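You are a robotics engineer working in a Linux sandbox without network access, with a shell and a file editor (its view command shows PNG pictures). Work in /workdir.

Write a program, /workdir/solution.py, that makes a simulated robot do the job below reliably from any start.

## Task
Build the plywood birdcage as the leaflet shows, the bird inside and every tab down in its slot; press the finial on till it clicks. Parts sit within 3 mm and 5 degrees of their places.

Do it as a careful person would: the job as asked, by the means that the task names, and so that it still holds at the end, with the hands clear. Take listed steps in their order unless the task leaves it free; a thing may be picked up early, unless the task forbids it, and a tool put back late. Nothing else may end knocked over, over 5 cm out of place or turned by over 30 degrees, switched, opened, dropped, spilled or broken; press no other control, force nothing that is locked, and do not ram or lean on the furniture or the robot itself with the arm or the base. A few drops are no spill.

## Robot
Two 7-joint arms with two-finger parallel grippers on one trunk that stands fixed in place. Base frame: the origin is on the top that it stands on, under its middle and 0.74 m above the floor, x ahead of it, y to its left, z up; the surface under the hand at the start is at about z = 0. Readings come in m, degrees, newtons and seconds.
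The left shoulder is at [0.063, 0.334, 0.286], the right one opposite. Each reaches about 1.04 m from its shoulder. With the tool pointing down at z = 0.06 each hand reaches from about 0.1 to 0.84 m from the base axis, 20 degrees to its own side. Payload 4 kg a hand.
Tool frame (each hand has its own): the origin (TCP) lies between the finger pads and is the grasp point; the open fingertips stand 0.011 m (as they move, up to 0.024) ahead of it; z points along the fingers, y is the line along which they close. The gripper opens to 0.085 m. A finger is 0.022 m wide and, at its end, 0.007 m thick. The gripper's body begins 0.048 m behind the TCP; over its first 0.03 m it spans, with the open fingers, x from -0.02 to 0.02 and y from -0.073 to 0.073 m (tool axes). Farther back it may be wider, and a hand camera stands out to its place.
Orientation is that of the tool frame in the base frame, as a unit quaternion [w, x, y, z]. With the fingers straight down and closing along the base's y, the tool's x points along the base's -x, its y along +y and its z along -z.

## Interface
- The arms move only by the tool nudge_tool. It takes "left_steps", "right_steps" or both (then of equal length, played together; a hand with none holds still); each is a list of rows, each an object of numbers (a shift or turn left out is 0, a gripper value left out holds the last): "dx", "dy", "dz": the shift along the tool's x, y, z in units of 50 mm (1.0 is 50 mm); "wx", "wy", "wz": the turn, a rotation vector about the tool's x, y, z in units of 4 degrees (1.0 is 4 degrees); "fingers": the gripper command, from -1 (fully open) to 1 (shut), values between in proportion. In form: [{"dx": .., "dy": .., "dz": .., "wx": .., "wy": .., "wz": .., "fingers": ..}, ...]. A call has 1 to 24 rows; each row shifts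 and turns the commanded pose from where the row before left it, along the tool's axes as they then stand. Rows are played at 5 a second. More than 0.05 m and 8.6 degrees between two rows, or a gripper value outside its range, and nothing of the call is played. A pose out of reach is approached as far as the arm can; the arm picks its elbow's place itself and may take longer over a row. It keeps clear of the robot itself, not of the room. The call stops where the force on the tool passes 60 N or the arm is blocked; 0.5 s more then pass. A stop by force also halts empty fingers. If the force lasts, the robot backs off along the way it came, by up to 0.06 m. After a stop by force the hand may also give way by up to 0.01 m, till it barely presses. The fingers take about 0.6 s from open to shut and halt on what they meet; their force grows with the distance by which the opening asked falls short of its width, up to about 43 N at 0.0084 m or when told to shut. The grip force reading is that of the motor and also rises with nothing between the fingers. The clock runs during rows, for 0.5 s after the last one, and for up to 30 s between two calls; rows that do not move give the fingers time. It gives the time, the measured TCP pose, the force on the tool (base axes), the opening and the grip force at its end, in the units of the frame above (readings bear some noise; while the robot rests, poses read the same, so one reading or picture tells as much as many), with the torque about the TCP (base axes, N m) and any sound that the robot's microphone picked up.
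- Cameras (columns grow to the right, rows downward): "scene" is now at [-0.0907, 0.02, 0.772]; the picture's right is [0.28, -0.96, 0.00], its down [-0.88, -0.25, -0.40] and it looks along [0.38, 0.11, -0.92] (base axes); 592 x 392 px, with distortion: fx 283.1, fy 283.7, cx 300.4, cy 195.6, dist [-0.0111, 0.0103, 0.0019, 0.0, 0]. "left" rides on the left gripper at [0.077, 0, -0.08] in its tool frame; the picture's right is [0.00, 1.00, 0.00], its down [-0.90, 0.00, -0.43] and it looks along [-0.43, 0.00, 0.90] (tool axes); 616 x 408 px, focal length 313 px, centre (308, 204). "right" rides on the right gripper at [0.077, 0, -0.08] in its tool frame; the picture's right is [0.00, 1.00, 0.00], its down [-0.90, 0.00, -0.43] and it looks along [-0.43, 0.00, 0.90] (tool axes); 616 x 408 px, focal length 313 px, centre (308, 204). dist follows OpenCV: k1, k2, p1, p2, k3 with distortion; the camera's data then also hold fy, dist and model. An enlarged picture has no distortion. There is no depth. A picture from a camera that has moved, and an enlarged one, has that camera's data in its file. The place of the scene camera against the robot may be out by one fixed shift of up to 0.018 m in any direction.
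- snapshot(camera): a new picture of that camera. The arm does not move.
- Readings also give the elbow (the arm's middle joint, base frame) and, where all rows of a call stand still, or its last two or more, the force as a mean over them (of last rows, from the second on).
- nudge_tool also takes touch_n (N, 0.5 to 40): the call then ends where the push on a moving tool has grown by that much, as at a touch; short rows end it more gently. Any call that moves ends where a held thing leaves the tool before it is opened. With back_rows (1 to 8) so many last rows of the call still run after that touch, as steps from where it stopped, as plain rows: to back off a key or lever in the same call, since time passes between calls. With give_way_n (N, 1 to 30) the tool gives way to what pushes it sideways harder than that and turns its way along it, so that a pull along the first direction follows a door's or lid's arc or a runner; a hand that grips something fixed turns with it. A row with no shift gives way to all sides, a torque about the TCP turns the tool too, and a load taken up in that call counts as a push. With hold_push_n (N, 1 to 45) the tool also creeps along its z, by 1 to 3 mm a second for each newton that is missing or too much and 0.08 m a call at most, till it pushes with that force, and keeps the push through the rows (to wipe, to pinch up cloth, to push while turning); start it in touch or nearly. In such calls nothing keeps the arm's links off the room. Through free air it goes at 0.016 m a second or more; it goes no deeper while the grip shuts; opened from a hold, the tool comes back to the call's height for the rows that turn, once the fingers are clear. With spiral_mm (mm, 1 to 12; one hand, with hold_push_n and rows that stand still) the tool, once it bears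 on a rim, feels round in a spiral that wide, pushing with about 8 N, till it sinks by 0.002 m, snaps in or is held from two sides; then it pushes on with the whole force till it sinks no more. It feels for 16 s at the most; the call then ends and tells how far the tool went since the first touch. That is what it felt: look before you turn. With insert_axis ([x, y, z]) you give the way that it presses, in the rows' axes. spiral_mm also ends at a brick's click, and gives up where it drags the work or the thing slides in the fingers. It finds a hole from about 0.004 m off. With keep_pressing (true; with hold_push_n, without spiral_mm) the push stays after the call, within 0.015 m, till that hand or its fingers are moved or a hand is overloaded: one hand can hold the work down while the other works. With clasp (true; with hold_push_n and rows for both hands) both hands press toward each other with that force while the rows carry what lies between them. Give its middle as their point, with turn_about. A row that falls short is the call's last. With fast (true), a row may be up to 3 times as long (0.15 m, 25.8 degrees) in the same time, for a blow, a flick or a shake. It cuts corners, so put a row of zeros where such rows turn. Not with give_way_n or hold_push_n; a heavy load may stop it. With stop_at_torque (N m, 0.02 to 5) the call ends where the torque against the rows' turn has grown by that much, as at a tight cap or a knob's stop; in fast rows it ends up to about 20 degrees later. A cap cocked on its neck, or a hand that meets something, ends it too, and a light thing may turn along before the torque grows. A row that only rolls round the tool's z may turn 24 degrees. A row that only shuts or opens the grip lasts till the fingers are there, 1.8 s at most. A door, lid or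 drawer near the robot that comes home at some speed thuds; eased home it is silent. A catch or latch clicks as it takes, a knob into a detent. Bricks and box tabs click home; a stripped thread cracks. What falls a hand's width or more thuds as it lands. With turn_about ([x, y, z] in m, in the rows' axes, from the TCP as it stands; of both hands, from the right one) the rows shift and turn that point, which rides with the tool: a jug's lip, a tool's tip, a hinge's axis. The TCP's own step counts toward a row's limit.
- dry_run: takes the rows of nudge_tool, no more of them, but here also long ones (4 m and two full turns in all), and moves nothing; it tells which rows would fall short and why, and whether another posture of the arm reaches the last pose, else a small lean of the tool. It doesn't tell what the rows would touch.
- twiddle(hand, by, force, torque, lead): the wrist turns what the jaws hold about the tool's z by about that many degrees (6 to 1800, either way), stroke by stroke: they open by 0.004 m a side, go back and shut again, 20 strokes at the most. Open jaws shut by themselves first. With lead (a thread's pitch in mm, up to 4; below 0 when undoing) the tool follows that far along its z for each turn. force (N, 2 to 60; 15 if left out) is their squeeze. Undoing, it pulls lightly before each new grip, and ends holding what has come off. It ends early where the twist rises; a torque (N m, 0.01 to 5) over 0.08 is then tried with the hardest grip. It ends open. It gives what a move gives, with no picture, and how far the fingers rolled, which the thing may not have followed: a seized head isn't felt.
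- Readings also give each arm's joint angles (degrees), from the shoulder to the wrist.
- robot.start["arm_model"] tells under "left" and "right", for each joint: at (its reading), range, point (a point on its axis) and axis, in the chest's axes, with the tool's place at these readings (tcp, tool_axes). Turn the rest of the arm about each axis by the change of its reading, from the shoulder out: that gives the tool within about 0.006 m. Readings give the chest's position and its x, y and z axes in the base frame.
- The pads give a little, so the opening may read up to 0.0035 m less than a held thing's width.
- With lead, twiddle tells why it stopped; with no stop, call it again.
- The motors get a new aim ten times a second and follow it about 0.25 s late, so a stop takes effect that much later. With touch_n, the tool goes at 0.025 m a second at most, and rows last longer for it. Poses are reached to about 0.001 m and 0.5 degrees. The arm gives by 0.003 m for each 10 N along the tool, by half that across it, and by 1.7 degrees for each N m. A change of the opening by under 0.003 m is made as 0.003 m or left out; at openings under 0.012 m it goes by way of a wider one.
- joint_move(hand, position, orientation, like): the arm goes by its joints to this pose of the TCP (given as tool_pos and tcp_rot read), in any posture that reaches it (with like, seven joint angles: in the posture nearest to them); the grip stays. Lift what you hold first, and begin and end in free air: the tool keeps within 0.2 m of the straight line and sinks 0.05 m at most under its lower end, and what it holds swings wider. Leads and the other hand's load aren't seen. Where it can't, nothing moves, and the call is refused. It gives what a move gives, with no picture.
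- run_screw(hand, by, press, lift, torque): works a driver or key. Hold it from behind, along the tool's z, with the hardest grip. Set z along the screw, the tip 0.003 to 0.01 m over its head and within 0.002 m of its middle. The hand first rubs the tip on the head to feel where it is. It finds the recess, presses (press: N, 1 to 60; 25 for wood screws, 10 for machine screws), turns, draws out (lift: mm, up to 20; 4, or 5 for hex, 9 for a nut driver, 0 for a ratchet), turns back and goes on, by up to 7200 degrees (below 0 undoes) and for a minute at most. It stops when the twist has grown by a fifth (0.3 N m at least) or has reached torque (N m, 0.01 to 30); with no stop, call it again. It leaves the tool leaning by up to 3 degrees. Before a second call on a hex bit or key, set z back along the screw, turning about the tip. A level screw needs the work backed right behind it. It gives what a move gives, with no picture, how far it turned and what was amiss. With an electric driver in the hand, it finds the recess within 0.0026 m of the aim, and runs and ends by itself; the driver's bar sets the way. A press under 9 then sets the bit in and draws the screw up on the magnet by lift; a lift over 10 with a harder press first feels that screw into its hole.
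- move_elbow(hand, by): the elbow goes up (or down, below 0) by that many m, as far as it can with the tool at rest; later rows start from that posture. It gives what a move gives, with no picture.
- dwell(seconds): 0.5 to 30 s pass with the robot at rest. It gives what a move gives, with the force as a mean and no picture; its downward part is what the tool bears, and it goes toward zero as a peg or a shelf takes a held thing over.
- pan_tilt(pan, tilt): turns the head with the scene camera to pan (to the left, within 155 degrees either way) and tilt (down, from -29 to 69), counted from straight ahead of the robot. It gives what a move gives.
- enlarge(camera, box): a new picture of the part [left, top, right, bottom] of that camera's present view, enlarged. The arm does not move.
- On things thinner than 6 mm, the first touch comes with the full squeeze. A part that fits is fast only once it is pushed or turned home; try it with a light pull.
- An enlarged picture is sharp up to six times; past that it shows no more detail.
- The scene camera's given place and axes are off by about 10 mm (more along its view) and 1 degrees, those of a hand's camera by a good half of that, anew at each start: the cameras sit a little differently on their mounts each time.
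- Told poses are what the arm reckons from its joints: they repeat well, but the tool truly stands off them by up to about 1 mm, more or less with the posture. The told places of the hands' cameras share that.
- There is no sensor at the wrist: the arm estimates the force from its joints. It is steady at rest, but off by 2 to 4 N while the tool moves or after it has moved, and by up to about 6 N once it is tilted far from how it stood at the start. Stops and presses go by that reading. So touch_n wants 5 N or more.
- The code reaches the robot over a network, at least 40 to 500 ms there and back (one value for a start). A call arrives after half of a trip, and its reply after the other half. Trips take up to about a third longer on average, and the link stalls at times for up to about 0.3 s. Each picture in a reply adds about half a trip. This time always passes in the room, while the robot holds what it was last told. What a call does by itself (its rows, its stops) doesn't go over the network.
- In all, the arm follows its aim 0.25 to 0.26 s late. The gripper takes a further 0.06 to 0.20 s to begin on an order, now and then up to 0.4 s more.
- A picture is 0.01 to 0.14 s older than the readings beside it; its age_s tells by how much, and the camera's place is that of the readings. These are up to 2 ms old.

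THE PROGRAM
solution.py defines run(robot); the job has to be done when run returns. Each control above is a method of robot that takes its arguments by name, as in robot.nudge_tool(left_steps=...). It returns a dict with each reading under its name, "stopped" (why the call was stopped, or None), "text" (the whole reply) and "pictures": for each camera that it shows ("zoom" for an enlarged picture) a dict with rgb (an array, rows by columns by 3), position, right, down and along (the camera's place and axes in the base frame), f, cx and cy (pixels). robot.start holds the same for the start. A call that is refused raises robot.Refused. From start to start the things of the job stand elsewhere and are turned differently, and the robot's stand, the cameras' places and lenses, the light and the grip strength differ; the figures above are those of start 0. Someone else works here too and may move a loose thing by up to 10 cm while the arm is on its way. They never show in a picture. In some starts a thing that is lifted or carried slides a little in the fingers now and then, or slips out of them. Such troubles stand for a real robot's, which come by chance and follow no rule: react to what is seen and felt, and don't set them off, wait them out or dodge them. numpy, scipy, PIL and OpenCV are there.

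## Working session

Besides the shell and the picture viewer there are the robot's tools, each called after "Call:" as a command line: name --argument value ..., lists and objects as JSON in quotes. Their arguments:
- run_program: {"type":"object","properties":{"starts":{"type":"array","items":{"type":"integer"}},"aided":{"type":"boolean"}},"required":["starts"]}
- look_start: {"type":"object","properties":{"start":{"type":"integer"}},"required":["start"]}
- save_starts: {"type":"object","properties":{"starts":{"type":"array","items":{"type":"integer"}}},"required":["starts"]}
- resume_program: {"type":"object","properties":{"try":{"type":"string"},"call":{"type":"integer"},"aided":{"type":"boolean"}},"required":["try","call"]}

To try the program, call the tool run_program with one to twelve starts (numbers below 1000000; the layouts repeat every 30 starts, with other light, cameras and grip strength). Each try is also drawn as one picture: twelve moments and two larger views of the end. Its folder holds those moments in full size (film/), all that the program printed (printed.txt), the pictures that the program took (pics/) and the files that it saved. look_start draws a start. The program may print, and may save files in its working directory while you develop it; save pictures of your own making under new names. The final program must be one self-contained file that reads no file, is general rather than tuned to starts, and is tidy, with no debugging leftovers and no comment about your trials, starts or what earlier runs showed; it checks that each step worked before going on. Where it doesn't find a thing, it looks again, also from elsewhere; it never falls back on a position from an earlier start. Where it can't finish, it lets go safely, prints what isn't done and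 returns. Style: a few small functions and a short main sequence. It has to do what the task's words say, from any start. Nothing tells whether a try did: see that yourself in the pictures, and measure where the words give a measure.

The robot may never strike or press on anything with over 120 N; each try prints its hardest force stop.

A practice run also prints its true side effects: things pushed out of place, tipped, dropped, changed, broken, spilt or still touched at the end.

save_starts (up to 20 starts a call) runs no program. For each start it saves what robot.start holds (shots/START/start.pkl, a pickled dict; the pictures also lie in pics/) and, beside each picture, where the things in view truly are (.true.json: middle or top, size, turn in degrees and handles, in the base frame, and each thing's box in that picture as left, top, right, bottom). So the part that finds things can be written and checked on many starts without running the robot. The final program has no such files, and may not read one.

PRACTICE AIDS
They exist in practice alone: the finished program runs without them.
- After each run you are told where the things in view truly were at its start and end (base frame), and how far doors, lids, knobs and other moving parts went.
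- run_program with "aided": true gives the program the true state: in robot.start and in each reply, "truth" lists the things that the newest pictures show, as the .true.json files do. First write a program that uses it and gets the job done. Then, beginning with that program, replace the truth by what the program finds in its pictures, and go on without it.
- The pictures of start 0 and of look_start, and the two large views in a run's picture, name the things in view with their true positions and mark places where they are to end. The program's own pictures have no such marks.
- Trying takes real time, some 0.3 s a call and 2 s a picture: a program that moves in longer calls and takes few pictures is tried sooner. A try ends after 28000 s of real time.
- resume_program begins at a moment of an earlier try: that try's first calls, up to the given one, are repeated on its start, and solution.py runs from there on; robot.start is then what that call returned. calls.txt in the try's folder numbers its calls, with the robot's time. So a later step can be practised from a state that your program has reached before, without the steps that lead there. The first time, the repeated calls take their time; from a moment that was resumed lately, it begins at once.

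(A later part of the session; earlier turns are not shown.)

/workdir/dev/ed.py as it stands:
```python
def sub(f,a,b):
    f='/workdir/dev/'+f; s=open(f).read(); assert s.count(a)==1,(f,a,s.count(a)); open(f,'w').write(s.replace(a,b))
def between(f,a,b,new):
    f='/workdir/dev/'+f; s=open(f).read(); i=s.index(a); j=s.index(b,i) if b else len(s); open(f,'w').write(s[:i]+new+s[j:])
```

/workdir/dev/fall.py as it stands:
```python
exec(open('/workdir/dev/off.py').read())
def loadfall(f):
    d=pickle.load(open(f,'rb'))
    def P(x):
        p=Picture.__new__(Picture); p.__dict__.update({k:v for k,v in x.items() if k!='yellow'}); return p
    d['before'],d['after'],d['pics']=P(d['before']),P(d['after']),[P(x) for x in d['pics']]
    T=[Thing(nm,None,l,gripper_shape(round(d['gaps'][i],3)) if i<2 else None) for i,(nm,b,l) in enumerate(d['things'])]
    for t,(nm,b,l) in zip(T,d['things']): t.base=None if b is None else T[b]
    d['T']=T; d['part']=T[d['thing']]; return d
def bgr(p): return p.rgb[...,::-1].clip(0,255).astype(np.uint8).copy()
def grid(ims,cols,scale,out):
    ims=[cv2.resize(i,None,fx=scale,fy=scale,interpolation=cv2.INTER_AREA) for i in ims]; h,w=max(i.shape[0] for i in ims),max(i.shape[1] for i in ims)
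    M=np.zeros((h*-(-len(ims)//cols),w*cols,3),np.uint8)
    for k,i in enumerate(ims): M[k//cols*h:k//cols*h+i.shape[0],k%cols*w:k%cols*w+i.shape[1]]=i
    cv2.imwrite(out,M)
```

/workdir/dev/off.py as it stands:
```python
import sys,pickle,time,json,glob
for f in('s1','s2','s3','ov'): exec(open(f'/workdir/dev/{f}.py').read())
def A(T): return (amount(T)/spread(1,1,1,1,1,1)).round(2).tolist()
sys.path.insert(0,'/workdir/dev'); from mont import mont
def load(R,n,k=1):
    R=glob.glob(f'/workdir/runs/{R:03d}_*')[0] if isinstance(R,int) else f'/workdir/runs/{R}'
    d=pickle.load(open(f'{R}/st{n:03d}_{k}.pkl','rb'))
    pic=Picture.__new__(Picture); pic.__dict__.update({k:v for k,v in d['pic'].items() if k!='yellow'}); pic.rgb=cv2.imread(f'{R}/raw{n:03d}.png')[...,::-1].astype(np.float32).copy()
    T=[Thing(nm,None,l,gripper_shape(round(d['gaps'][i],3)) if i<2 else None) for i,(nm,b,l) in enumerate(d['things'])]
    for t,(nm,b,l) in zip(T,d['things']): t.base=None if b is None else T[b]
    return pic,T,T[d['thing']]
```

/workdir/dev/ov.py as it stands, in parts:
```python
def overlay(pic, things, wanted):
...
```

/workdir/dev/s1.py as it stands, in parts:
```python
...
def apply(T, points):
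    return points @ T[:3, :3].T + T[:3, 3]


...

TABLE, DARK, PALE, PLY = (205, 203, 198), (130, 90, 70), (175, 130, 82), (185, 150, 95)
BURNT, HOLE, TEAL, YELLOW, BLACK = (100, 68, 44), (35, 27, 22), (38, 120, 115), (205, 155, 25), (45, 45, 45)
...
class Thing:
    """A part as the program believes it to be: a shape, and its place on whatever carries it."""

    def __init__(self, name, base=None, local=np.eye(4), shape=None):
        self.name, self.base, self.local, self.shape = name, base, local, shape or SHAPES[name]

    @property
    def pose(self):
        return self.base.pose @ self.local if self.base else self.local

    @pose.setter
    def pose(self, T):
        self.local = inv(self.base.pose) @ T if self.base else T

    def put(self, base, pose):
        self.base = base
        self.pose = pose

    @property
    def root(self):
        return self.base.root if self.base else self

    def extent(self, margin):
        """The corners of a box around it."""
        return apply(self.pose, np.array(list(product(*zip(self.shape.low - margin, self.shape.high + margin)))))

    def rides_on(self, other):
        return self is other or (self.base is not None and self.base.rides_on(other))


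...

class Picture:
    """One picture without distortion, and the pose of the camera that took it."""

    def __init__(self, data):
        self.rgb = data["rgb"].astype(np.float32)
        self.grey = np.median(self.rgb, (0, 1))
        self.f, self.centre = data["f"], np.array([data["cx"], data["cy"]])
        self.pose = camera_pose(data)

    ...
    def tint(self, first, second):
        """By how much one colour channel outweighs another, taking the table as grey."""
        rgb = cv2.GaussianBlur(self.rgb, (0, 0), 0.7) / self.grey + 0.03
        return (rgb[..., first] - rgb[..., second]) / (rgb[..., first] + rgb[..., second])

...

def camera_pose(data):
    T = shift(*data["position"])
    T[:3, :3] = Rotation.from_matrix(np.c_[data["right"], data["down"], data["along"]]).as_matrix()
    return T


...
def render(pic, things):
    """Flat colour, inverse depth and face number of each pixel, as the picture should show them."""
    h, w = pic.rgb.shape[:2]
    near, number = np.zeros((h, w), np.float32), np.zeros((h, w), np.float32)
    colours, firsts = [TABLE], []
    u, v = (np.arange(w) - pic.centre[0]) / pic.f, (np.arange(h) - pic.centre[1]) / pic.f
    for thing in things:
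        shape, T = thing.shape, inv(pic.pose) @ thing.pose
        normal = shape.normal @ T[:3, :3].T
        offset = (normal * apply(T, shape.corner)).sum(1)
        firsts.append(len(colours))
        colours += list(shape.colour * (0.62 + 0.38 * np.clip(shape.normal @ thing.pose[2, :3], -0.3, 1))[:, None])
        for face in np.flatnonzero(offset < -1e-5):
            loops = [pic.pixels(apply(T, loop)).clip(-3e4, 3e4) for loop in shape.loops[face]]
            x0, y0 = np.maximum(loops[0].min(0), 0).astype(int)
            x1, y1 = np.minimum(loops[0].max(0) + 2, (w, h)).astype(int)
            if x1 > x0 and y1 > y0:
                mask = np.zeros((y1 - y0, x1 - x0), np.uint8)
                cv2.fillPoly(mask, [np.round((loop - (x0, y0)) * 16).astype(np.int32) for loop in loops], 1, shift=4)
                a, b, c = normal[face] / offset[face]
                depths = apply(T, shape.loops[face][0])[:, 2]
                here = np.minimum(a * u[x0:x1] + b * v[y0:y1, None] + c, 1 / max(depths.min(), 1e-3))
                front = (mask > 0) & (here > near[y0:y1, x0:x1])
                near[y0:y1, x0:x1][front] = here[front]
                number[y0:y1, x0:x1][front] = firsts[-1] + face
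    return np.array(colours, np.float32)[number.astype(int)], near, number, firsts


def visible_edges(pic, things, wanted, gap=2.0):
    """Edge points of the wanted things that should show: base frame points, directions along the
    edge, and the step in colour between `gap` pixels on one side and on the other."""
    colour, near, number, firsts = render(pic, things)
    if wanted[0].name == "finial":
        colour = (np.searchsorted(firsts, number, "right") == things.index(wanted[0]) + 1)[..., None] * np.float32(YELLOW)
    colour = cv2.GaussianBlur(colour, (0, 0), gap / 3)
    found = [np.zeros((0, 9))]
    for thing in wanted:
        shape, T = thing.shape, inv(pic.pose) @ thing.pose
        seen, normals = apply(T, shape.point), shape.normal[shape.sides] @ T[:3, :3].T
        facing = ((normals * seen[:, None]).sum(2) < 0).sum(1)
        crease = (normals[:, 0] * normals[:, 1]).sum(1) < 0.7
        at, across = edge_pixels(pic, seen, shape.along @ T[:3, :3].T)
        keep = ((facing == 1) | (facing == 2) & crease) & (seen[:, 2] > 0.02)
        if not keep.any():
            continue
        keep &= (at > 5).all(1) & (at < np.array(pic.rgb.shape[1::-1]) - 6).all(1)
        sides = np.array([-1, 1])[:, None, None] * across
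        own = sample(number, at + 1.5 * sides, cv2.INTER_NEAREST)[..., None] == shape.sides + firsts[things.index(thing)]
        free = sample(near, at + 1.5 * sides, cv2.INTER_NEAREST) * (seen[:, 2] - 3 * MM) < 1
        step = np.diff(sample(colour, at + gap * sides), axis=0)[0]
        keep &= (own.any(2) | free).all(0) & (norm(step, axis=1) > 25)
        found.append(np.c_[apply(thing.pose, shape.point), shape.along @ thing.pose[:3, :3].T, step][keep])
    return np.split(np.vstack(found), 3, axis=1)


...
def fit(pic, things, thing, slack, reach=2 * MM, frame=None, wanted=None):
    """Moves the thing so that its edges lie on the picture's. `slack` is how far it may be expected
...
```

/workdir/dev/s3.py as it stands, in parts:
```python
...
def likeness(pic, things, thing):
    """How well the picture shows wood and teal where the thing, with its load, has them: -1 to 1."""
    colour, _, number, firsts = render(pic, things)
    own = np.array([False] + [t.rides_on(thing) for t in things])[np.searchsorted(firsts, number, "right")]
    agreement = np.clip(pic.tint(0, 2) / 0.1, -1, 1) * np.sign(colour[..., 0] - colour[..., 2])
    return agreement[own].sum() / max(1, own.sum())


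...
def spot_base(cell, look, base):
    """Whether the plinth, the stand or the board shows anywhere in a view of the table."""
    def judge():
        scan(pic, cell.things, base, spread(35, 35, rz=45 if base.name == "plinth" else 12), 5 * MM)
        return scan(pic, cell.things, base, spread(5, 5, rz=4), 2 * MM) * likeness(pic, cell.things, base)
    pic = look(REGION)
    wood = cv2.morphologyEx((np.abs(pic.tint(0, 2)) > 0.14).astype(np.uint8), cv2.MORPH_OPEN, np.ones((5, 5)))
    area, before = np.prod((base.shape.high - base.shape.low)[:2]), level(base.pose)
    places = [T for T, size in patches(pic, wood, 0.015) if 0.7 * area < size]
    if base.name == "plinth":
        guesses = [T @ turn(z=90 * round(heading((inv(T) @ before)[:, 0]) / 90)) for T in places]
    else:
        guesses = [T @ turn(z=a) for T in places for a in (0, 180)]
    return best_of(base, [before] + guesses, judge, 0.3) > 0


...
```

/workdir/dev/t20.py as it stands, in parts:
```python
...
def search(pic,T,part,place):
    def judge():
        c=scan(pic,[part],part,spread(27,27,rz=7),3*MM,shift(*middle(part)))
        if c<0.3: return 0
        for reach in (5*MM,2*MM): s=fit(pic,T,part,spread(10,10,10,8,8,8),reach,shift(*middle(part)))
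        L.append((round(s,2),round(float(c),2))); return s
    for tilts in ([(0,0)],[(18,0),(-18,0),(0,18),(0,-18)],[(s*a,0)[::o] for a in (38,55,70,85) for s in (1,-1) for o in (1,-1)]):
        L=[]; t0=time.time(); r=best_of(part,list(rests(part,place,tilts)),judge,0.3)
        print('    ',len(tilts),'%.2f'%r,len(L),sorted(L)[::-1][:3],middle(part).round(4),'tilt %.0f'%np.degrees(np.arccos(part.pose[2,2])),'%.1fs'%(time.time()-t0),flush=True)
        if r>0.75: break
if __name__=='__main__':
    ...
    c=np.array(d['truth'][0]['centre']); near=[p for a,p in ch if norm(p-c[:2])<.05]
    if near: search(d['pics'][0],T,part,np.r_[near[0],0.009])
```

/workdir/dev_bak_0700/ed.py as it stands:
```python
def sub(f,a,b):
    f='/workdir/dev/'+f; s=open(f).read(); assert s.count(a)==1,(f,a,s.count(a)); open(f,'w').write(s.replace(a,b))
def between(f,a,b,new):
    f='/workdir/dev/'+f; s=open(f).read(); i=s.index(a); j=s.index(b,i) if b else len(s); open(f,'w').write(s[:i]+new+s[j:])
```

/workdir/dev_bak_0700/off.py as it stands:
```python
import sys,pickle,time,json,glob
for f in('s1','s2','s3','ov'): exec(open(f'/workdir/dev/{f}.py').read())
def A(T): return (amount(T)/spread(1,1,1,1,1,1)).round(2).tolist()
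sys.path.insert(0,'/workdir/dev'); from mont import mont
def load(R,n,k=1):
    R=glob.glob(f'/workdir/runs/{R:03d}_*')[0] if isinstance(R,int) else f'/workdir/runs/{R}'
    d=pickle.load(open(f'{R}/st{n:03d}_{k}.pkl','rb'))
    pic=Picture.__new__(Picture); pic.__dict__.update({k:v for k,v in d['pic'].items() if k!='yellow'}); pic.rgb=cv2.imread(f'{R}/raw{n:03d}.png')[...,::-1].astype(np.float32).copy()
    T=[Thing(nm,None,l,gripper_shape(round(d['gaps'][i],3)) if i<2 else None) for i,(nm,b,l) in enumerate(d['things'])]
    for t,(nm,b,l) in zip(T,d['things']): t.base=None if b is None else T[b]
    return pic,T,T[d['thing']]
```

View /tmp/a.png

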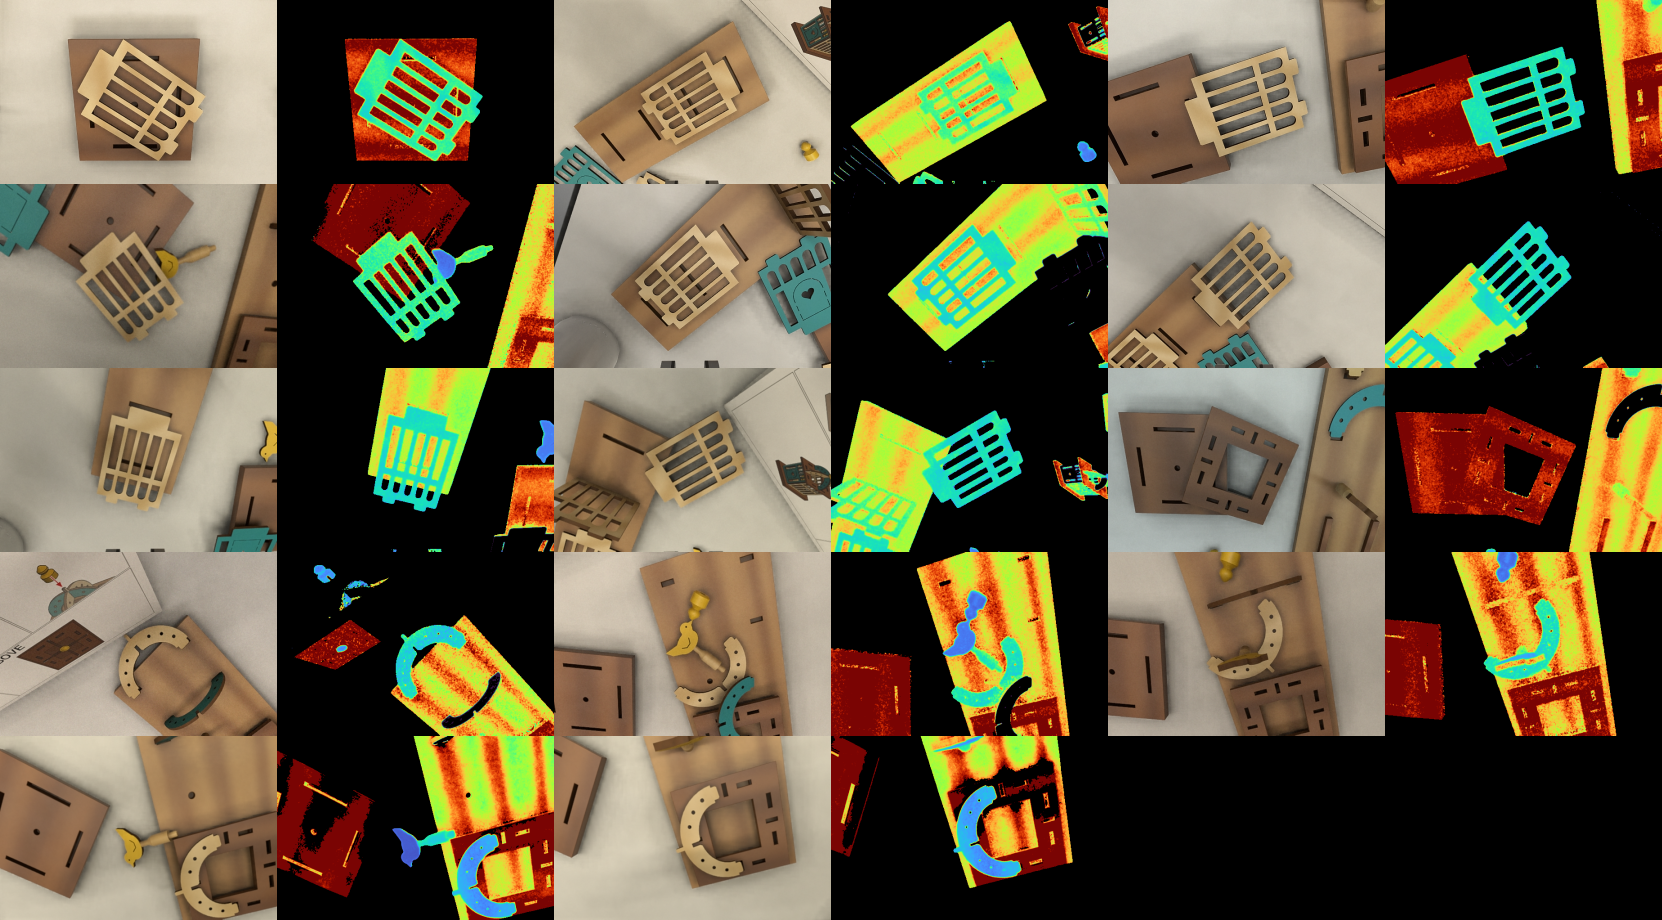

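```bash
cd /workdir && cp -r dev dev_bak_0800 && python3 - <<'E'
exec(open('/workdir/dev/ed.py').read())
between('s1.py','class Picture:','def camera_pose','''def tint(rgb, first, second):
    """By how much one colour channel outweighs another."""
    return (rgb[..., first] - rgb[..., second]) / (rgb[..., first] + rgb[..., second] + 0.06)


def faces(rgb):
    """1 for the colours of plywood and paint, 0 for those of the table and the wood that parts lie on."""
    return np.clip((tint(rgb, 1, 2) - 1.5 * tint(rgb, 0, 1)) / 0.05, 0, 1)


class Picture:
    """One picture without distortion, and the pose of the camera that took it."""

    def __init__(self, data):
        self.rgb = data["rgb"].astype(np.float32)
        self.grey = np.median(self.rgb, (0, 1))
        self.f, self.centre = data["f"], np.array([data["cx"], data["cy"]])
        self.pose = camera_pose(data)

    def pixels(self, seen):
        """Pixels of points that are given in the camera's frame."""
        return self.centre + self.f * seen[..., :2] / np.maximum(seen[..., 2:], 1e-3)

    def on_plane(self, pixels, z):
        """Where the rays through these pixels meet the level z."""
        rays = np.c_[(pixels - self.centre) / self.f, np.ones(len(pixels))] @ self.pose[:3, :3].T
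        return self.pose[:3, 3] + rays * ((z - self.pose[2, 3]) / rays[:, 2:])

    @cached_property
    def even(self):
        """The colours, smoothed, with the table's as white."""
        return (cv2.GaussianBlur(self.rgb, (0, 0), 0.7) / self.grey).astype(np.float32)

    @cached_property
    def yellow(self):
        """How much of each pixel something yellow covers, in light or shade: 0 to 1."""
        (r, g, b), around = cv2.split(self.even), np.ones((5, 5))
        chroma = g - b - np.abs(r - g)
        near = cv2.dilate((tint(self.even, 1, 2) - np.abs(tint(self.even, 0, 1)) > 0.16).astype(np.uint8), around)
        return near * np.clip(1.6 * chroma / np.maximum(cv2.dilate(chroma, around), 0.05) - 0.3, 0, 1)

    @cached_property
    def faces(self):
        return faces(self.even)

    def showing(self, thing):
        """The image in which to look for a thing. The finial is round and shaded all over, and a
        fallen part may lie on anything: only their outlines tell."""
        if thing.name == "finial" or thing.fallen:
            return (self.faces if thing.fallen else self.yellow)[..., None] * np.float32(YELLOW)
        return self.rgb


''')
sub('s1.py','''    if wanted[0].name == "finial":
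        colour = (np.searchsorted(firsts, number, "right") == things.index(wanted[0]) + 1)[..., None] * np.float32(YELLOW)
''','''    if wanted[0].name == "finial" or wanted[0].fallen:
        own = np.searchsorted(firsts, number, "right") == things.index(wanted[0]) + 1
        colour = (own * faces(colour / np.float32(TABLE)))[..., None] * np.float32(YELLOW)
''')
sub('s1.py','''    def extent(self, margin):''','''    @property
    def fallen(self):
        """Whether it is a part that ought to stand in a slot or hole, and lies loose."""
        return self.base is None and self.name in ("bird", "door", "side", "slotted arch", "spiked arch")

    @property
    def middle(self):
        return apply(self.pose, (self.shape.low + self.shape.high) / 2)

    def extent(self, margin):''')
sub('s3.py','pic.tint(0, 2) / 0.1','tint(pic.even, 0, 2) / 0.1')
sub('s3.py','np.abs(pic.tint(0, 2))','np.abs(tint(pic.even, 0, 2))')
s=open('/workdir/dev/t20.py').read()
s=s.replace("s=fit(pic,T,part","s=fit(pic,[part],part").replace("if c<0.3","if c<0.4")
open('/workdir/dev/t20.py','w').write(s)
E
(timeout 560 python3 dev/t20.py 0 > /tmp/o0.txt 2>&1 & timeout 560 python3 dev/t20.py 1 > /tmp/o1.txt 2>&1; wait); cat /tmp/o0.txt /tmp/o1.txt | sed 's/np.float64//g; s/array//g; s/[()]//g' | cut -c1-150
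```

```text
034_start10/fall0.pkl bird [0.224, -0.146, 0.019] 99 [4255, [ 0.209, -0.139]]
     1 0.64 20 [0.64, 0.92, 0.64, 0.54, 0.52, 0.77] [ 0.2246 -0.1474  0.0253] tilt 66 4.5s
     4 0.71 71 [0.71, 0.63, 0.7, 0.76, 0.69, 0.97] [ 0.2274 -0.1474  0.0377] tilt 60 16.6s
     16 0.76 424 [0.76, 0.81, 0.76, 0.74, 0.72, 0.58] [ 0.2279 -0.1474  0.0399] tilt 59 79.8s
034_start10/fall2.pkl side [0.215, 0.03, 0.02] 90 [9529, [0.212, 0.028], 1255, [ 0.097, -0.499], 786, [ 0.088, -0.381]]
     1 0.78 4 [0.78, 0.9, 0.78, 0.62, 0.6, 0.74] [0.2153 0.0296 0.019 ] tilt 90 2.2s
034_start10/fall4.pkl side [0.374, 0.199, 0.02] 90 [8897, [0.365, 0.192]]
     1 0.65 4 [0.65, 0.93, 0.64, 0.72, 0.53, 0.61] [0.3742 0.1988 0.0191] tilt 89 2.0s
     4 0.65 15 [0.65, 0.8, 0.64, 0.85, 0.64, 0.84] [0.3742 0.1988 0.0191] tilt 89 8.1s
     16 0.65 84 [0.65, 0.69, 0.65, 0.51, 0.64, 0.57] [0.3742 0.1988 0.019 ] tilt 89 34.1s
034_start22/fall1.pkl door [0.275, 0.213, 0.06] 0 []
034_start22/fall3.pkl side [0.391, 0.243, 0.06] 0 []
034_start3/fall0.pkl bird [0.245, -0.068, 0.01] 81 [5623, [0.145, 0.407], 3920, [ 0.231, -0.066], 1077, [0.078, 0.462]]
     1 0.58 12 [0.58, 0.61, 0.49, 0.77, 0.49, 0.45] [ 0.2446 -0.0672  0.0073] tilt 73 3.7s
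     4 0.51 52 [0.51, 0.59, 0.5, 0.67, 0.49, 0.86] [ 0.2518 -0.0683  0.0378] tilt 86 15.4s
     16 0.59 365 [0.59, 0.61, 0.59, 0.6, 0.55, 0.52] [ 0.2446 -0.0672  0.0075] tilt 73 73.5s
034_start3/fall2.pkl side [0.206, -0.016, 0.02] 90 [14253, [ 0.202, -0.022], 13364, [ 0.151, -0.446], 1401, [ 0.219, -0.497]]
     1 0.70 3 [0.7, 0.86, 0.7, 0.45, 0.54, 0.7] [ 0.2059 -0.0161  0.0184] tilt 90 1.8s
     4 0.70 12 [0.7, 0.71, 0.7, 0.6, 0.7, 0.45] [ 0.2059 -0.0161  0.0185] tilt 90 6.9s
     16 0.69 70 [0.69, 0.52, 0.69, 0.5, 0.69, 0.49] [ 0.2059 -0.0161  0.0185] tilt 90 31.6s
034_start3/fall4.pkl side [0.381, 0.192, 0.013] 102 [7664, [0.387, 0.167], 245, [0.325, 0.244], 203, [ 0.152, -0.509]]
     1 0.56 2 [0.56, 0.58, 0.43, 0.54] [0.3823 0.193  0.0156] tilt 102 1.7s
     4 0.56 9 [0.56, 0.6, 0.56, 0.49, 0.56, 0.44] [0.3823 0.193  0.0156] tilt 102 7.5s
     16 0.32 16 [0.32, 0.48, 0.31, 0.46, 0.3, 0.52] [0.3602 0.1918 0.0468] tilt 92 23.0s
034_start4/fall1.pkl door [0.279, 0.05, 0.018] 107 [13117, [0.277, 0.05 ], 2958, [0.263, 0.224], 903, [ 0.094, -0.392]]
     1 0.00 0 [] [-1.     0.     0.042] tilt 0 1.3s
     4 0.36 1 [0.36, 0.49] [0.2807 0.0499 0.0278] tilt 108 5.4s
     16 0.38 14 [0.38, 0.47, 0.34, 0.45, 0.33, 0.55] [0.2712 0.0642 0.0931] tilt 161 23.4s
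034_start4/fall3.pkl side [0.391, 0.293, 0.06] 0 [215, [0.2  , 0.444]]
035_start0/fall5.pkl roof frame [0.353, 0.055, 0.018] 168 [18275, [0.345, 0.049], 2696, [ 0.398, -0.08 ], 1484, [ 0.275, -0.056]]
     1 0.00 0 [] [-1.     0.     0.003] tilt 0 1.2s
     4 0.00 0 [] [-1.     0.     0.003] tilt 0 4.9s
     16 0.44 2 [0.44, 0.45, 0.44, 0.41] [0.3545 0.0368 0.1264] tilt 72 18.9s
035_start0/fall7.pkl spiked arch [0.521, -0.05, 0.013] 112 [820, [ 0.494, -0.061], 328, [ 0.521, -0.023]]
     1 0.64 5 [0.64, 0.76, 0.63, 0.48, 0.4, 0.49] [ 0.5207 -0.0496  0.0131] tilt 106 1.8s
     4 0.65 18 [0.65, 0.63, 0.65, 0.4, 0.64, 0.63] [ 0.5207 -0.0496  0.0133] tilt 106 7.2s
     16 0.64 32 [0.64, 0.57, 0.64, 0.56, 0.64, 0.4] [ 0.5207 -0.0496  0.0131] tilt 106 22.7s
035_start11/fall5.pkl roof frame [0.206, -0.149, 0.025] 0 [3258, [ 0.287, -0.17 ], 1207, [ 0.205, -0.155]]
     1 0.00 0 [] [-1.     0.     0.003] tilt 0 1.2s
     4 0.00 0 [] [-1.     0.     0.003] tilt 0 4.9s
     16 0.00 0 [] [-1.     0.     0.003] tilt 0 21.1s
035_start11/fall7.pkl spiked arch [0.292, -0.144, 0.016] 90 [6025, [ 0.29, -0.14], 1571, [ 0.399, -0.162]]
     1 0.63 5 [0.63, 0.6, 0.63, 0.49, 0.45, 0.46] [ 0.2933 -0.1451  0.0162] tilt 82 2.1s
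     4 0.64 17 [0.64, 0.68, 0.63, 0.71, 0.63, 0.65] [ 0.2933 -0.1451  0.0162] tilt 82 7.7s
     16 0.62 108 [0.62, 0.62, 0.62, 0.6, 0.61, 0.52] [ 0.2934 -0.1451  0.0163] tilt 81 35.2s
035_start14/fall7.pkl spiked arch [0.239, -0.136, 0.03] 90 [7342, [ 0.246, -0.143]]
     1 0.54 5 [0.54, 0.64, 0.53, 0.63, 0.39, 0.49] [ 0.2396 -0.1368  0.0359] tilt 88 1.9s
     4 0.55 18 [0.55, 0.62, 0.55, 0.6, 0.54, 0.74] [ 0.2398 -0.1361  0.0293] tilt 83 7.4s
     16 0.56 59 [0.56, 0.73, 0.56, 0.42, 0.55, 0.71] [ 0.2398 -0.1363  0.0296] tilt 82 27.1s
034_start10/fall1.pkl door [0.216, 0.233, 0.039] 90 [8289, [0.216, 0.238], 1238, [ 0.096, -0.498], 375, [ 0.076, -0.386]]
     1 0.00 0 [] [-1.     0.     0.042] tilt 0 1.5s
     4 0.00 0 [] [-1.     0.     0.042] tilt 0 6.5s
     16 0.75 23 [0.75, 0.63, 0.75, 0.57, 0.46, 0.45] [0.2171 0.2335 0.0414] tilt 90 27.9s
034_start10/fall3.pkl side [0.222, 0.125, 0.015] 103 [33200, [0.197, 0.177], 2181, [ 0.165, -0.454], 1960, [ 0.09, -0.38]]
034_start22/fall0.pkl bird [0.336, -0.144, 0.042] 14 []
034_start22/fall2.pkl side [0.246, -0.045, 0.013] 101 [11185, [ 0.236, -0.049], 280, [0.333, 0.182]]
     1 0.72 4 [0.72, 0.86, 0.72, 0.63, 0.52, 0.63] [ 0.2448 -0.0464  0.0131] tilt 102 2.3s
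     4 0.72 13 [0.72, 0.82, 0.72, 0.63, 0.72, 0.57] [ 0.2448 -0.0464  0.0131] tilt 102 8.0s
     16 0.72 55 [0.72, 0.53, 0.72, 0.53, 0.72, 0.51] [ 0.2448 -0.0464  0.0131] tilt 102 31.5s
034_start22/fall4.pkl side [0.258, 0.057, 0.06] 0 [7258, [0.164, 0.421], 6960, [0.272, 0.056], 1775, [0.092, 0.393]]
     1 0.00 0 [] [-1.     0.     0.042] tilt 0 1.6s
     4 0.00 0 [] [-1.     0.     0.042] tilt 0 6.2s
     16 0.69 25 [0.69, 0.7, 0.69, 0.4, 0.56, 0.64] [0.257  0.0568 0.0577] tilt 0 26.3s
034_start3/fall1.pkl door [0.273, 0.13, 0.02] 90 [13694, [0.264, 0.127], 5422, [ 0.127, -0.457], 2204, [0.143, 0.27 ]]
     1 0.46 1 [0.46, 0.48] [0.2746 0.1312 0.0223] tilt 99 1.7s
     4 0.46 4 [0.46, 0.55, 0.46, 0.54, 0.46, 0.47] [0.2746 0.1312 0.0224] tilt 99 7.1s
     16 0.44 13 [0.44, 0.42, 0.44, 0.4, 0.41, 0.54] [0.2746 0.1313 0.0223] tilt 99 25.0s
034_start3/fall3.pkl side [0.214, 0.254, 0.02] 90 [9833, [0.212, 0.249]]
     1 0.56 4 [0.56, 0.88, 0.56, 0.77, 0.43, 0.78] [0.2162 0.2549 0.0231] tilt 90 2.0s
     4 0.56 16 [0.56, 0.92, 0.56, 0.59, 0.55, 0.93] [0.2162 0.2549 0.0231] tilt 90 8.3s
     16 0.57 95 [0.57, 0.5, 0.56, 0.62, 0.56, 0.6] [0.2162 0.255  0.0231] tilt 90 34.8s
034_start4/fall0.pkl bird [0.421, 0.124, 0.006] 94 [3362, [0.403, 0.117]]
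     1 0.00 0 [] [-1.0012  0.      0.0255] tilt 0 1.7s
     4 0.00 0 [] [-1.0012  0.      0.0255] tilt 0 6.6s
     16 0.58 40 [0.58, 0.44, 0.56, 0.48, 0.54, 0.48] [0.4116 0.1071 0.049 ] tilt 10 28.4s
034_start4/fall2.pkl side [0.285, 0.243, 0.02] 90 [11780, [0.275, 0.233], 1588, [0.192, 0.445], 1282, [0.177, 0.468]]
     1 0.47 4 [0.47, 0.85, 0.46, 0.71, 0.36, 0.63] [0.2865 0.2444 0.021 ] tilt 89 1.9s
     4 0.47 16 [0.47, 0.78, 0.47, 0.76, 0.47, 0.71] [0.2864 0.2444 0.021 ] tilt 89 7.8s
     16 0.47 81 [0.47, 0.46, 0.46, 0.53, 0.43, 0.41] [0.2864 0.2443 0.0213] tilt 90 32.9s
034_start4/fall4.pkl side [0.491, 0.251, 0.014] 97 [12902, [0.475, 0.24 ], 291, [0.197, 0.444]]
     1 0.48 2 [0.48, 0.47, 0.38, 0.4] [0.4908 0.2506 0.0148] tilt 96 1.6s
     4 0.47 1 [0.47, 0.52] [0.4908 0.2506 0.0147] tilt 96 5.4s
     16 0.37 11 [0.37, 0.4, 0.36, 0.42, 0.33, 0.48] [0.4443 0.2611 0.0483] tilt 81 22.0s
035_start0/fall6.pkl slotted arch [0.464, -0.065, 0.016] 90 [2734, [ 0.472, -0.05 ], 1049, [ 0.431, -0.072]]
     1 0.53 6 [0.53, 0.7, 0.5, 0.54, 0.47, 0.54] [ 0.4649 -0.065   0.0278] tilt 94 1.8s
     4 0.53 23 [0.53, 0.56, 0.52, 0.64, 0.51, 0.78] [ 0.4649 -0.0649  0.0274] tilt 95 7.3s
     16 0.53 49 [0.53, 0.51, 0.52, 0.54, 0.51, 0.6] [ 0.4649 -0.065   0.0276] tilt 95 24.0s
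035_start11/fall0.pkl bird [0.334, -0.134, 0.02] 94 [2164, [ 0.353, -0.132], 1931, [0.164, 0.494], 1031, [0.08 , 0.414]]
     1 0.62 23 [0.62, 0.75, 0.61, 0.95, 0.5, 0.76] [ 0.3372 -0.1343  0.0306] tilt 83 4.8s
     4 0.64 101 [0.64, 0.86, 0.63, 0.94, 0.63, 0.87] [ 0.337  -0.1343  0.0302] tilt 83 20.2s
     16 0.71 552 [0.71, 0.58, 0.7, 0.72, 0.69, 0.68] [ 0.3771 -0.1419  0.0338] tilt 176 95.1s
035_start11/fall6.pkl slotted arch [0.248, -0.178, 0.029] 72 [7271, [ 0.244, -0.18 ], 648, [ 0.344, -0.162], 253, [0.139, 0.524]]
     1 0.46 5 [0.46, 0.57, 0.44, 0.55, 0.4, 0.44] [ 0.2507 -0.1788  0.0385] tilt 73 2.0s
     4 0.48 22 [0.48, 0.46, 0.47, 0.54, 0.46, 0.62] [ 0.2522 -0.1788  0.0424] tilt 75 7.6s
     16 0.48 61 [0.48, 0.49, 0.47, 0.53, 0.47, 0.46] [ 0.2523 -0.1788  0.0416] tilt 78 28.2s
035_start14/fall0.pkl bird [0.294, -0.085, 0.015] 110 [3895, [ 0.281, -0.084], 795, [0.177, 0.442], 501, [0.08 , 0.431]]
     1 0.63 15 [0.63, 0.84, 0.58, 0.86, 0.43, 0.69] [ 0.294  -0.0856  0.0166] tilt 67 3.8s
     4 0.70 51 [0.7, 0.83, 0.69, 0.79, 0.68, 0.71] [ 0.2975 -0.0858  0.032 ] tilt 61 14.0s
```

```bash
cd /workdir && cat dev/ov.py; python3 - <<'E'
exec(open('/workdir/dev/fall.py').read())
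ims=[]
for f in ['034_start4/fall2','034_start4/fall1','034_start4/fall0','035_start0/fall6','035_start14/fall7','035_start11/fall0']:
    d=loadfall('/workdir/runs/'+f+'.pkl'); p=d['pics'][0]
    ims+=[bgr(p),cv2.cvtColor((p.faces*255).astype(np.uint8),cv2.COLOR_GRAY2BGR)]
grid(ims,4,0.7,'/tmp/a.png')
E
```

```text
def overlay(pic, things, wanted):
    im = np.clip(pic.rgb[..., ::-1], 0, 255).astype(np.uint8).copy()
    pts, along, step = visible_edges(pic, things, wanted)
    if len(pts):
        at, across = edge_pixels(pic, apply(inv(pic.pose), pts), along @ pic.pose[:3, :3])
        off = find_edges(pic.showing(wanted[0]), at, across, step, 2.5)
        for u, o in zip(at, off):
            cv2.circle(im, (int(u[0]*16), int(u[1]*16)), 10, (0,255,0) if abs(o) < 1.2 else (0,0,255), -1, cv2.LINE_AA, 4)
    return im
def show(T):
    return np.r_[T[:3,3]*1000, Rotation.from_matrix(T[:3,:3]).as_euler('xyz', degrees=True)].round(2).tolist()
```

View /tmp/a.png

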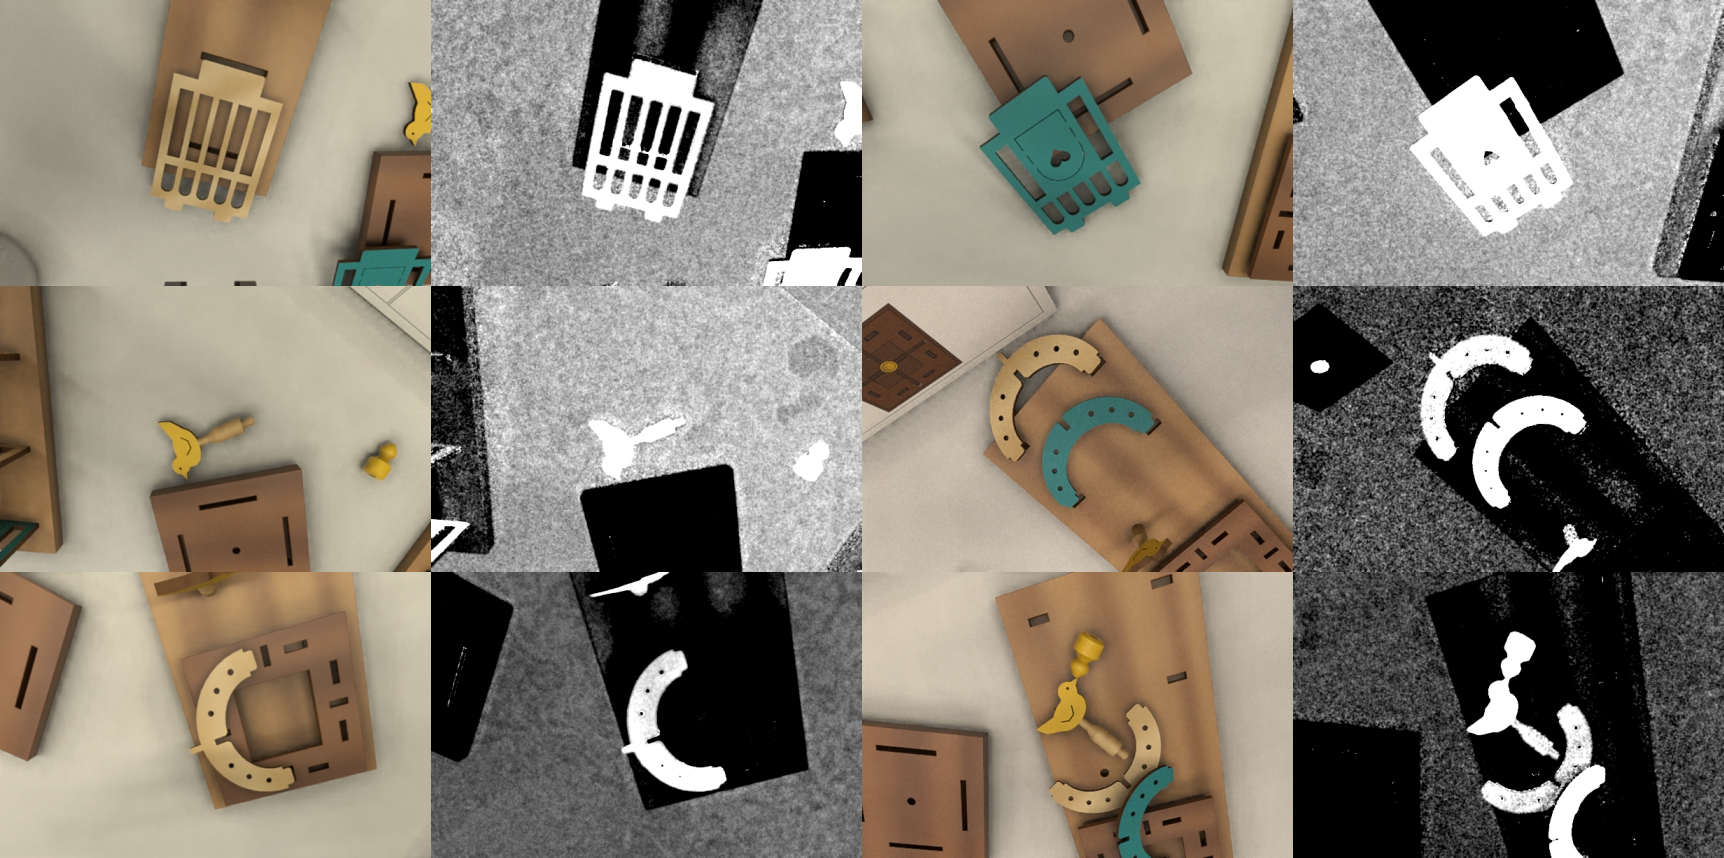

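```bash
cd /workdir && cp dev_bak_0800/s1.py dev_bak_0800/s3.py dev/ && python3 - <<'E'
exec(open('/workdir/dev/ed.py').read())
sub('s1.py','''    def extent(self, margin):''','''    @property
    def middle(self):
        return apply(self.pose, (self.shape.low + self.shape.high) / 2)

    def extent(self, margin):''')
sub('s1.py','''    """Flat colour, inverse depth and face number of each pixel, as the picture should show them."""''','''    """Flat colour, inverse depth and face number of each pixel, as the picture should show them.
    A thing that is drawn alone may lie on anything: its ground is a mean of table, wood and shadow."""''')
sub('s1.py','colours, firsts = [TABLE], []','colours, firsts = [TABLE if len(things) > 1 else GROUND], []')
sub('s1.py','TABLE, DARK, PALE, PLY = (205, 203, 198), (130','TABLE, GROUND, DARK, PALE, PLY = (205, 203, 198), (140, 128, 118), (130')
s=open('/workdir/dev/t20.py').read()
s=s.replace("if r>0.75: break","if r>0.6: break").replace("if c<0.4","if c<0.35")
s=s.replace("    if near: search(d['pics'][0],T,part,np.r_[near[0],0.009])","    if near: search(d['pics'][0],T,part,np.r_[near[0],0.009]); cv2.imwrite('/tmp/fo_%s.png'%f[14:-4].replace('/','_'),overlay(d['pics'][0],[part],[part]))")
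open('/workdir/dev/t20.py','w').write(s)
E
rm -f /tmp/fo_*; (timeout 560 python3 dev/t20.py 0 > /tmp/o0.txt 2>&1 & timeout 560 python3 dev/t20.py 1 > /tmp/o1.txt 2>&1; wait); cat /tmp/o0.txt /tmp/o1.txt | sed 's/np.float64//g; s/array//g; s/[()]//g' | cut -c1-110
```

```text
034_start10/fall0.pkl bird [0.224, -0.146, 0.019] 99 [4255, [ 0.209, -0.139]]
     1 0.83 38 [0.83, 0.92, 0.83, 0.75, 0.83, 0.72] [ 0.2238 -0.1467  0.0211] tilt 99 3.8s
034_start10/fall2.pkl side [0.215, 0.03, 0.02] 90 [9529, [0.212, 0.028], 1255, [ 0.097, -0.499], 786, [ 0.088,
     1 0.91 5 [0.91, 0.89, 0.91, 0.61, 0.63, 0.74] [0.2155 0.0296 0.0209] tilt 90 1.8s
034_start10/fall4.pkl side [0.374, 0.199, 0.02] 90 [8897, [0.365, 0.192]]
     1 0.92 6 [0.92, 0.88, 0.92, 0.66, 0.61, 0.68] [0.3742 0.1988 0.0208] tilt 90 1.9s
034_start22/fall1.pkl door [0.275, 0.213, 0.06] 0 []
034_start22/fall3.pkl side [0.391, 0.243, 0.06] 0 []
034_start3/fall0.pkl bird [0.245, -0.068, 0.01] 81 [5623, [0.145, 0.407], 3920, [ 0.231, -0.066], 1077, [0.078
     1 0.93 22 [0.93, 0.77, 0.93, 0.64, 0.52, 0.68] [ 0.2449 -0.0664  0.0102] tilt 80 3.3s
034_start3/fall2.pkl side [0.206, -0.016, 0.02] 90 [14253, [ 0.202, -0.022], 13364, [ 0.151, -0.446], 1401, [ 
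     1 0.87 5 [0.87, 0.93, 0.87, 0.5, 0.58, 0.78] [ 0.2063 -0.0161  0.0213] tilt 90 1.9s
034_start3/fall4.pkl side [0.381, 0.192, 0.013] 102 [7664, [0.387, 0.167], 245, [0.325, 0.244], 203, [ 0.152, 
     1 0.95 4 [0.95, 0.91, 0.95, 0.62, 0.64, 0.65] [0.3823 0.1928 0.0143] tilt 102 1.7s
034_start4/fall1.pkl door [0.279, 0.05, 0.018] 107 [13117, [0.277, 0.05 ], 2958, [0.263, 0.224], 903, [ 0.094,
     1 0.78 1 [0.78, 0.49] [0.2792 0.05   0.018 ] tilt 107 1.3s
034_start4/fall3.pkl side [0.391, 0.293, 0.06] 0 [215, [0.2  , 0.444]]
035_start0/fall5.pkl roof frame [0.353, 0.055, 0.018] 168 [18275, [0.345, 0.049], 2696, [ 0.398, -0.08 ], 1484
     1 0.62 8 [0.62, 0.55, 0.62, 0.52, 0.62, 0.51] [0.3532 0.0549 0.0189] tilt 12 1.8s
035_start0/fall7.pkl spiked arch [0.521, -0.05, 0.013] 112 [820, [ 0.494, -0.061], 328, [ 0.521, -0.023]]
     1 0.87 11 [0.87, 0.92, 0.5, 0.52, 0.5, 0.47] [ 0.5212 -0.0491  0.0152] tilt 111 1.7s
035_start11/fall5.pkl roof frame [0.206, -0.149, 0.025] 0 [3258, [ 0.287, -0.17 ], 1207, [ 0.205, -0.155]]
     1 0.00 0 [] [-1.     0.     0.003] tilt 0 1.3s
     4 0.60 8 [0.6, 0.39, 0.6, 0.37, 0.59, 0.39] [ 0.2077 -0.15    0.0272] tilt 1 5.5s
     16 0.42 75 [0.42, 0.36, 0.4, 0.39, 0.38, 0.38] [ 0.1864 -0.1489  0.0323] tilt 71 24.3s
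035_start11/fall7.pkl spiked arch [0.292, -0.144, 0.016] 90 [6025, [ 0.29, -0.14], 1571, [ 0.399, -0.162]]
     1 0.74 6 [0.74, 0.74, 0.74, 0.57, 0.47, 0.48] [ 0.2933 -0.1445  0.0178] tilt 89 1.5s
035_start14/fall7.pkl spiked arch [0.239, -0.136, 0.03] 90 [7342, [ 0.246, -0.143]]
     1 0.85 10 [0.85, 0.78, 0.85, 0.67, 0.49, 0.53] [ 0.2398 -0.1363  0.0327] tilt 89 1.8s
034_start10/fall1.pkl door [0.216, 0.233, 0.039] 90 [8289, [0.216, 0.238], 1238, [ 0.096, -0.498], 375, [ 0.07
     1 0.00 0 [] [-1.     0.     0.042] tilt 0 1.2s
     4 0.00 0 [] [-1.     0.     0.042] tilt 0 5.3s
     16 0.81 39 [0.81, 0.72, 0.51, 0.64, 0.5, 0.62] [0.2165 0.233  0.0388] tilt 90 23.0s
034_start10/fall3.pkl side [0.222, 0.125, 0.015] 103 [33200, [0.197, 0.177], 2181, [ 0.165, -0.454], 1960, [ 0
034_start22/fall0.pkl bird [0.336, -0.144, 0.042] 14 []
034_start22/fall2.pkl side [0.246, -0.045, 0.013] 101 [11185, [ 0.236, -0.049], 280, [0.333, 0.182]]
     1 0.95 5 [0.95, 0.97, 0.95, 0.73, 0.65, 0.65] [ 0.245  -0.0462  0.0138] tilt 102 1.8s
034_start22/fall4.pkl side [0.258, 0.057, 0.06] 0 [7258, [0.164, 0.421], 6960, [0.272, 0.056], 1775, [0.092, 0
     1 0.00 0 [] [-1.     0.     0.042] tilt 0 1.3s
     4 0.00 0 [] [-1.     0.     0.042] tilt 0 5.2s
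     16 0.86 85 [0.86, 0.76, 0.71, 0.46, 0.67, 0.77] [ 0.2627  0.0657 -0.0434] tilt 107 25.1s
034_start3/fall1.pkl door [0.273, 0.13, 0.02] 90 [13694, [0.264, 0.127], 5422, [ 0.127, -0.457], 2204, [0.143,
     1 0.70 1 [0.7, 0.51] [0.2731 0.1304 0.0183] tilt 91 1.1s
034_start3/fall3.pkl side [0.214, 0.254, 0.02] 90 [9833, [0.212, 0.249]]
     1 0.93 6 [0.93, 0.79, 0.92, 0.7, 0.62, 0.7] [0.2161 0.2547 0.0214] tilt 90 1.6s
034_start4/fall0.pkl bird [0.421, 0.124, 0.006] 94 [3362, [0.403, 0.117]]
     1 0.92 27 [0.92, 0.92, 0.87, 0.94, 0.57, 0.67] [0.4215 0.1241 0.0054] tilt 91 3.2s
034_start4/fall2.pkl side [0.285, 0.243, 0.02] 90 [11780, [0.275, 0.233], 1588, [0.192, 0.445], 1282, [0.177, 
     1 0.91 4 [0.91, 0.92, 0.91, 0.77, 0.62, 0.76] [0.2861 0.2435 0.0203] tilt 90 1.3s
034_start4/fall4.pkl side [0.491, 0.251, 0.014] 97 [12902, [0.475, 0.24 ], 291, [0.197, 0.444]]
     1 0.98 5 [0.98, 0.91, 0.98, 0.65, 0.67, 0.67] [0.4914 0.2505 0.0149] tilt 97 1.5s
035_start0/fall6.pkl slotted arch [0.464, -0.065, 0.016] 90 [2734, [ 0.472, -0.05 ], 1049, [ 0.431, -0.072]]
     1 0.67 6 [0.67, 0.54, 0.66, 0.61, 0.52, 0.53] [ 0.4639 -0.0649  0.0166] tilt 92 1.3s
035_start11/fall0.pkl bird [0.334, -0.134, 0.02] 94 [2164, [ 0.353, -0.132], 1931, [0.164, 0.494], 1031, [0.08
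     1 0.82 23 [0.82, 0.73, 0.77, 0.91, 0.48, 0.64] [ 0.3365 -0.1341  0.0262] tilt 87 3.0s
035_start11/fall6.pkl slotted arch [0.248, -0.178, 0.029] 72 [7271, [ 0.244, -0.18 ], 648, [ 0.344, -0.162], 2
     1 0.00 0 [] [-1.      0.      0.0214] tilt 0 0.9s
     4 0.58 4 [0.58, 0.42, 0.57, 0.44, 0.4, 0.42] [ 0.2493 -0.1791  0.0292] tilt 73 4.0s
     16 0.57 48 [0.57, 0.4, 0.48, 0.4, 0.4, 0.43] [ 0.2492 -0.1792  0.029 ] tilt 74 17.8s
035_start14/fall0.pkl bird [0.294, -0.085, 0.015] 110 [3895, [ 0.281, -0.084], 795, [0.177, 0.442], 501, [0.08
     1 0.80 25 [0.8, 0.86, 0.8, 0.86, 0.79, 0.6] [ 0.2944 -0.085   0.0165] tilt 110 2.9s
```

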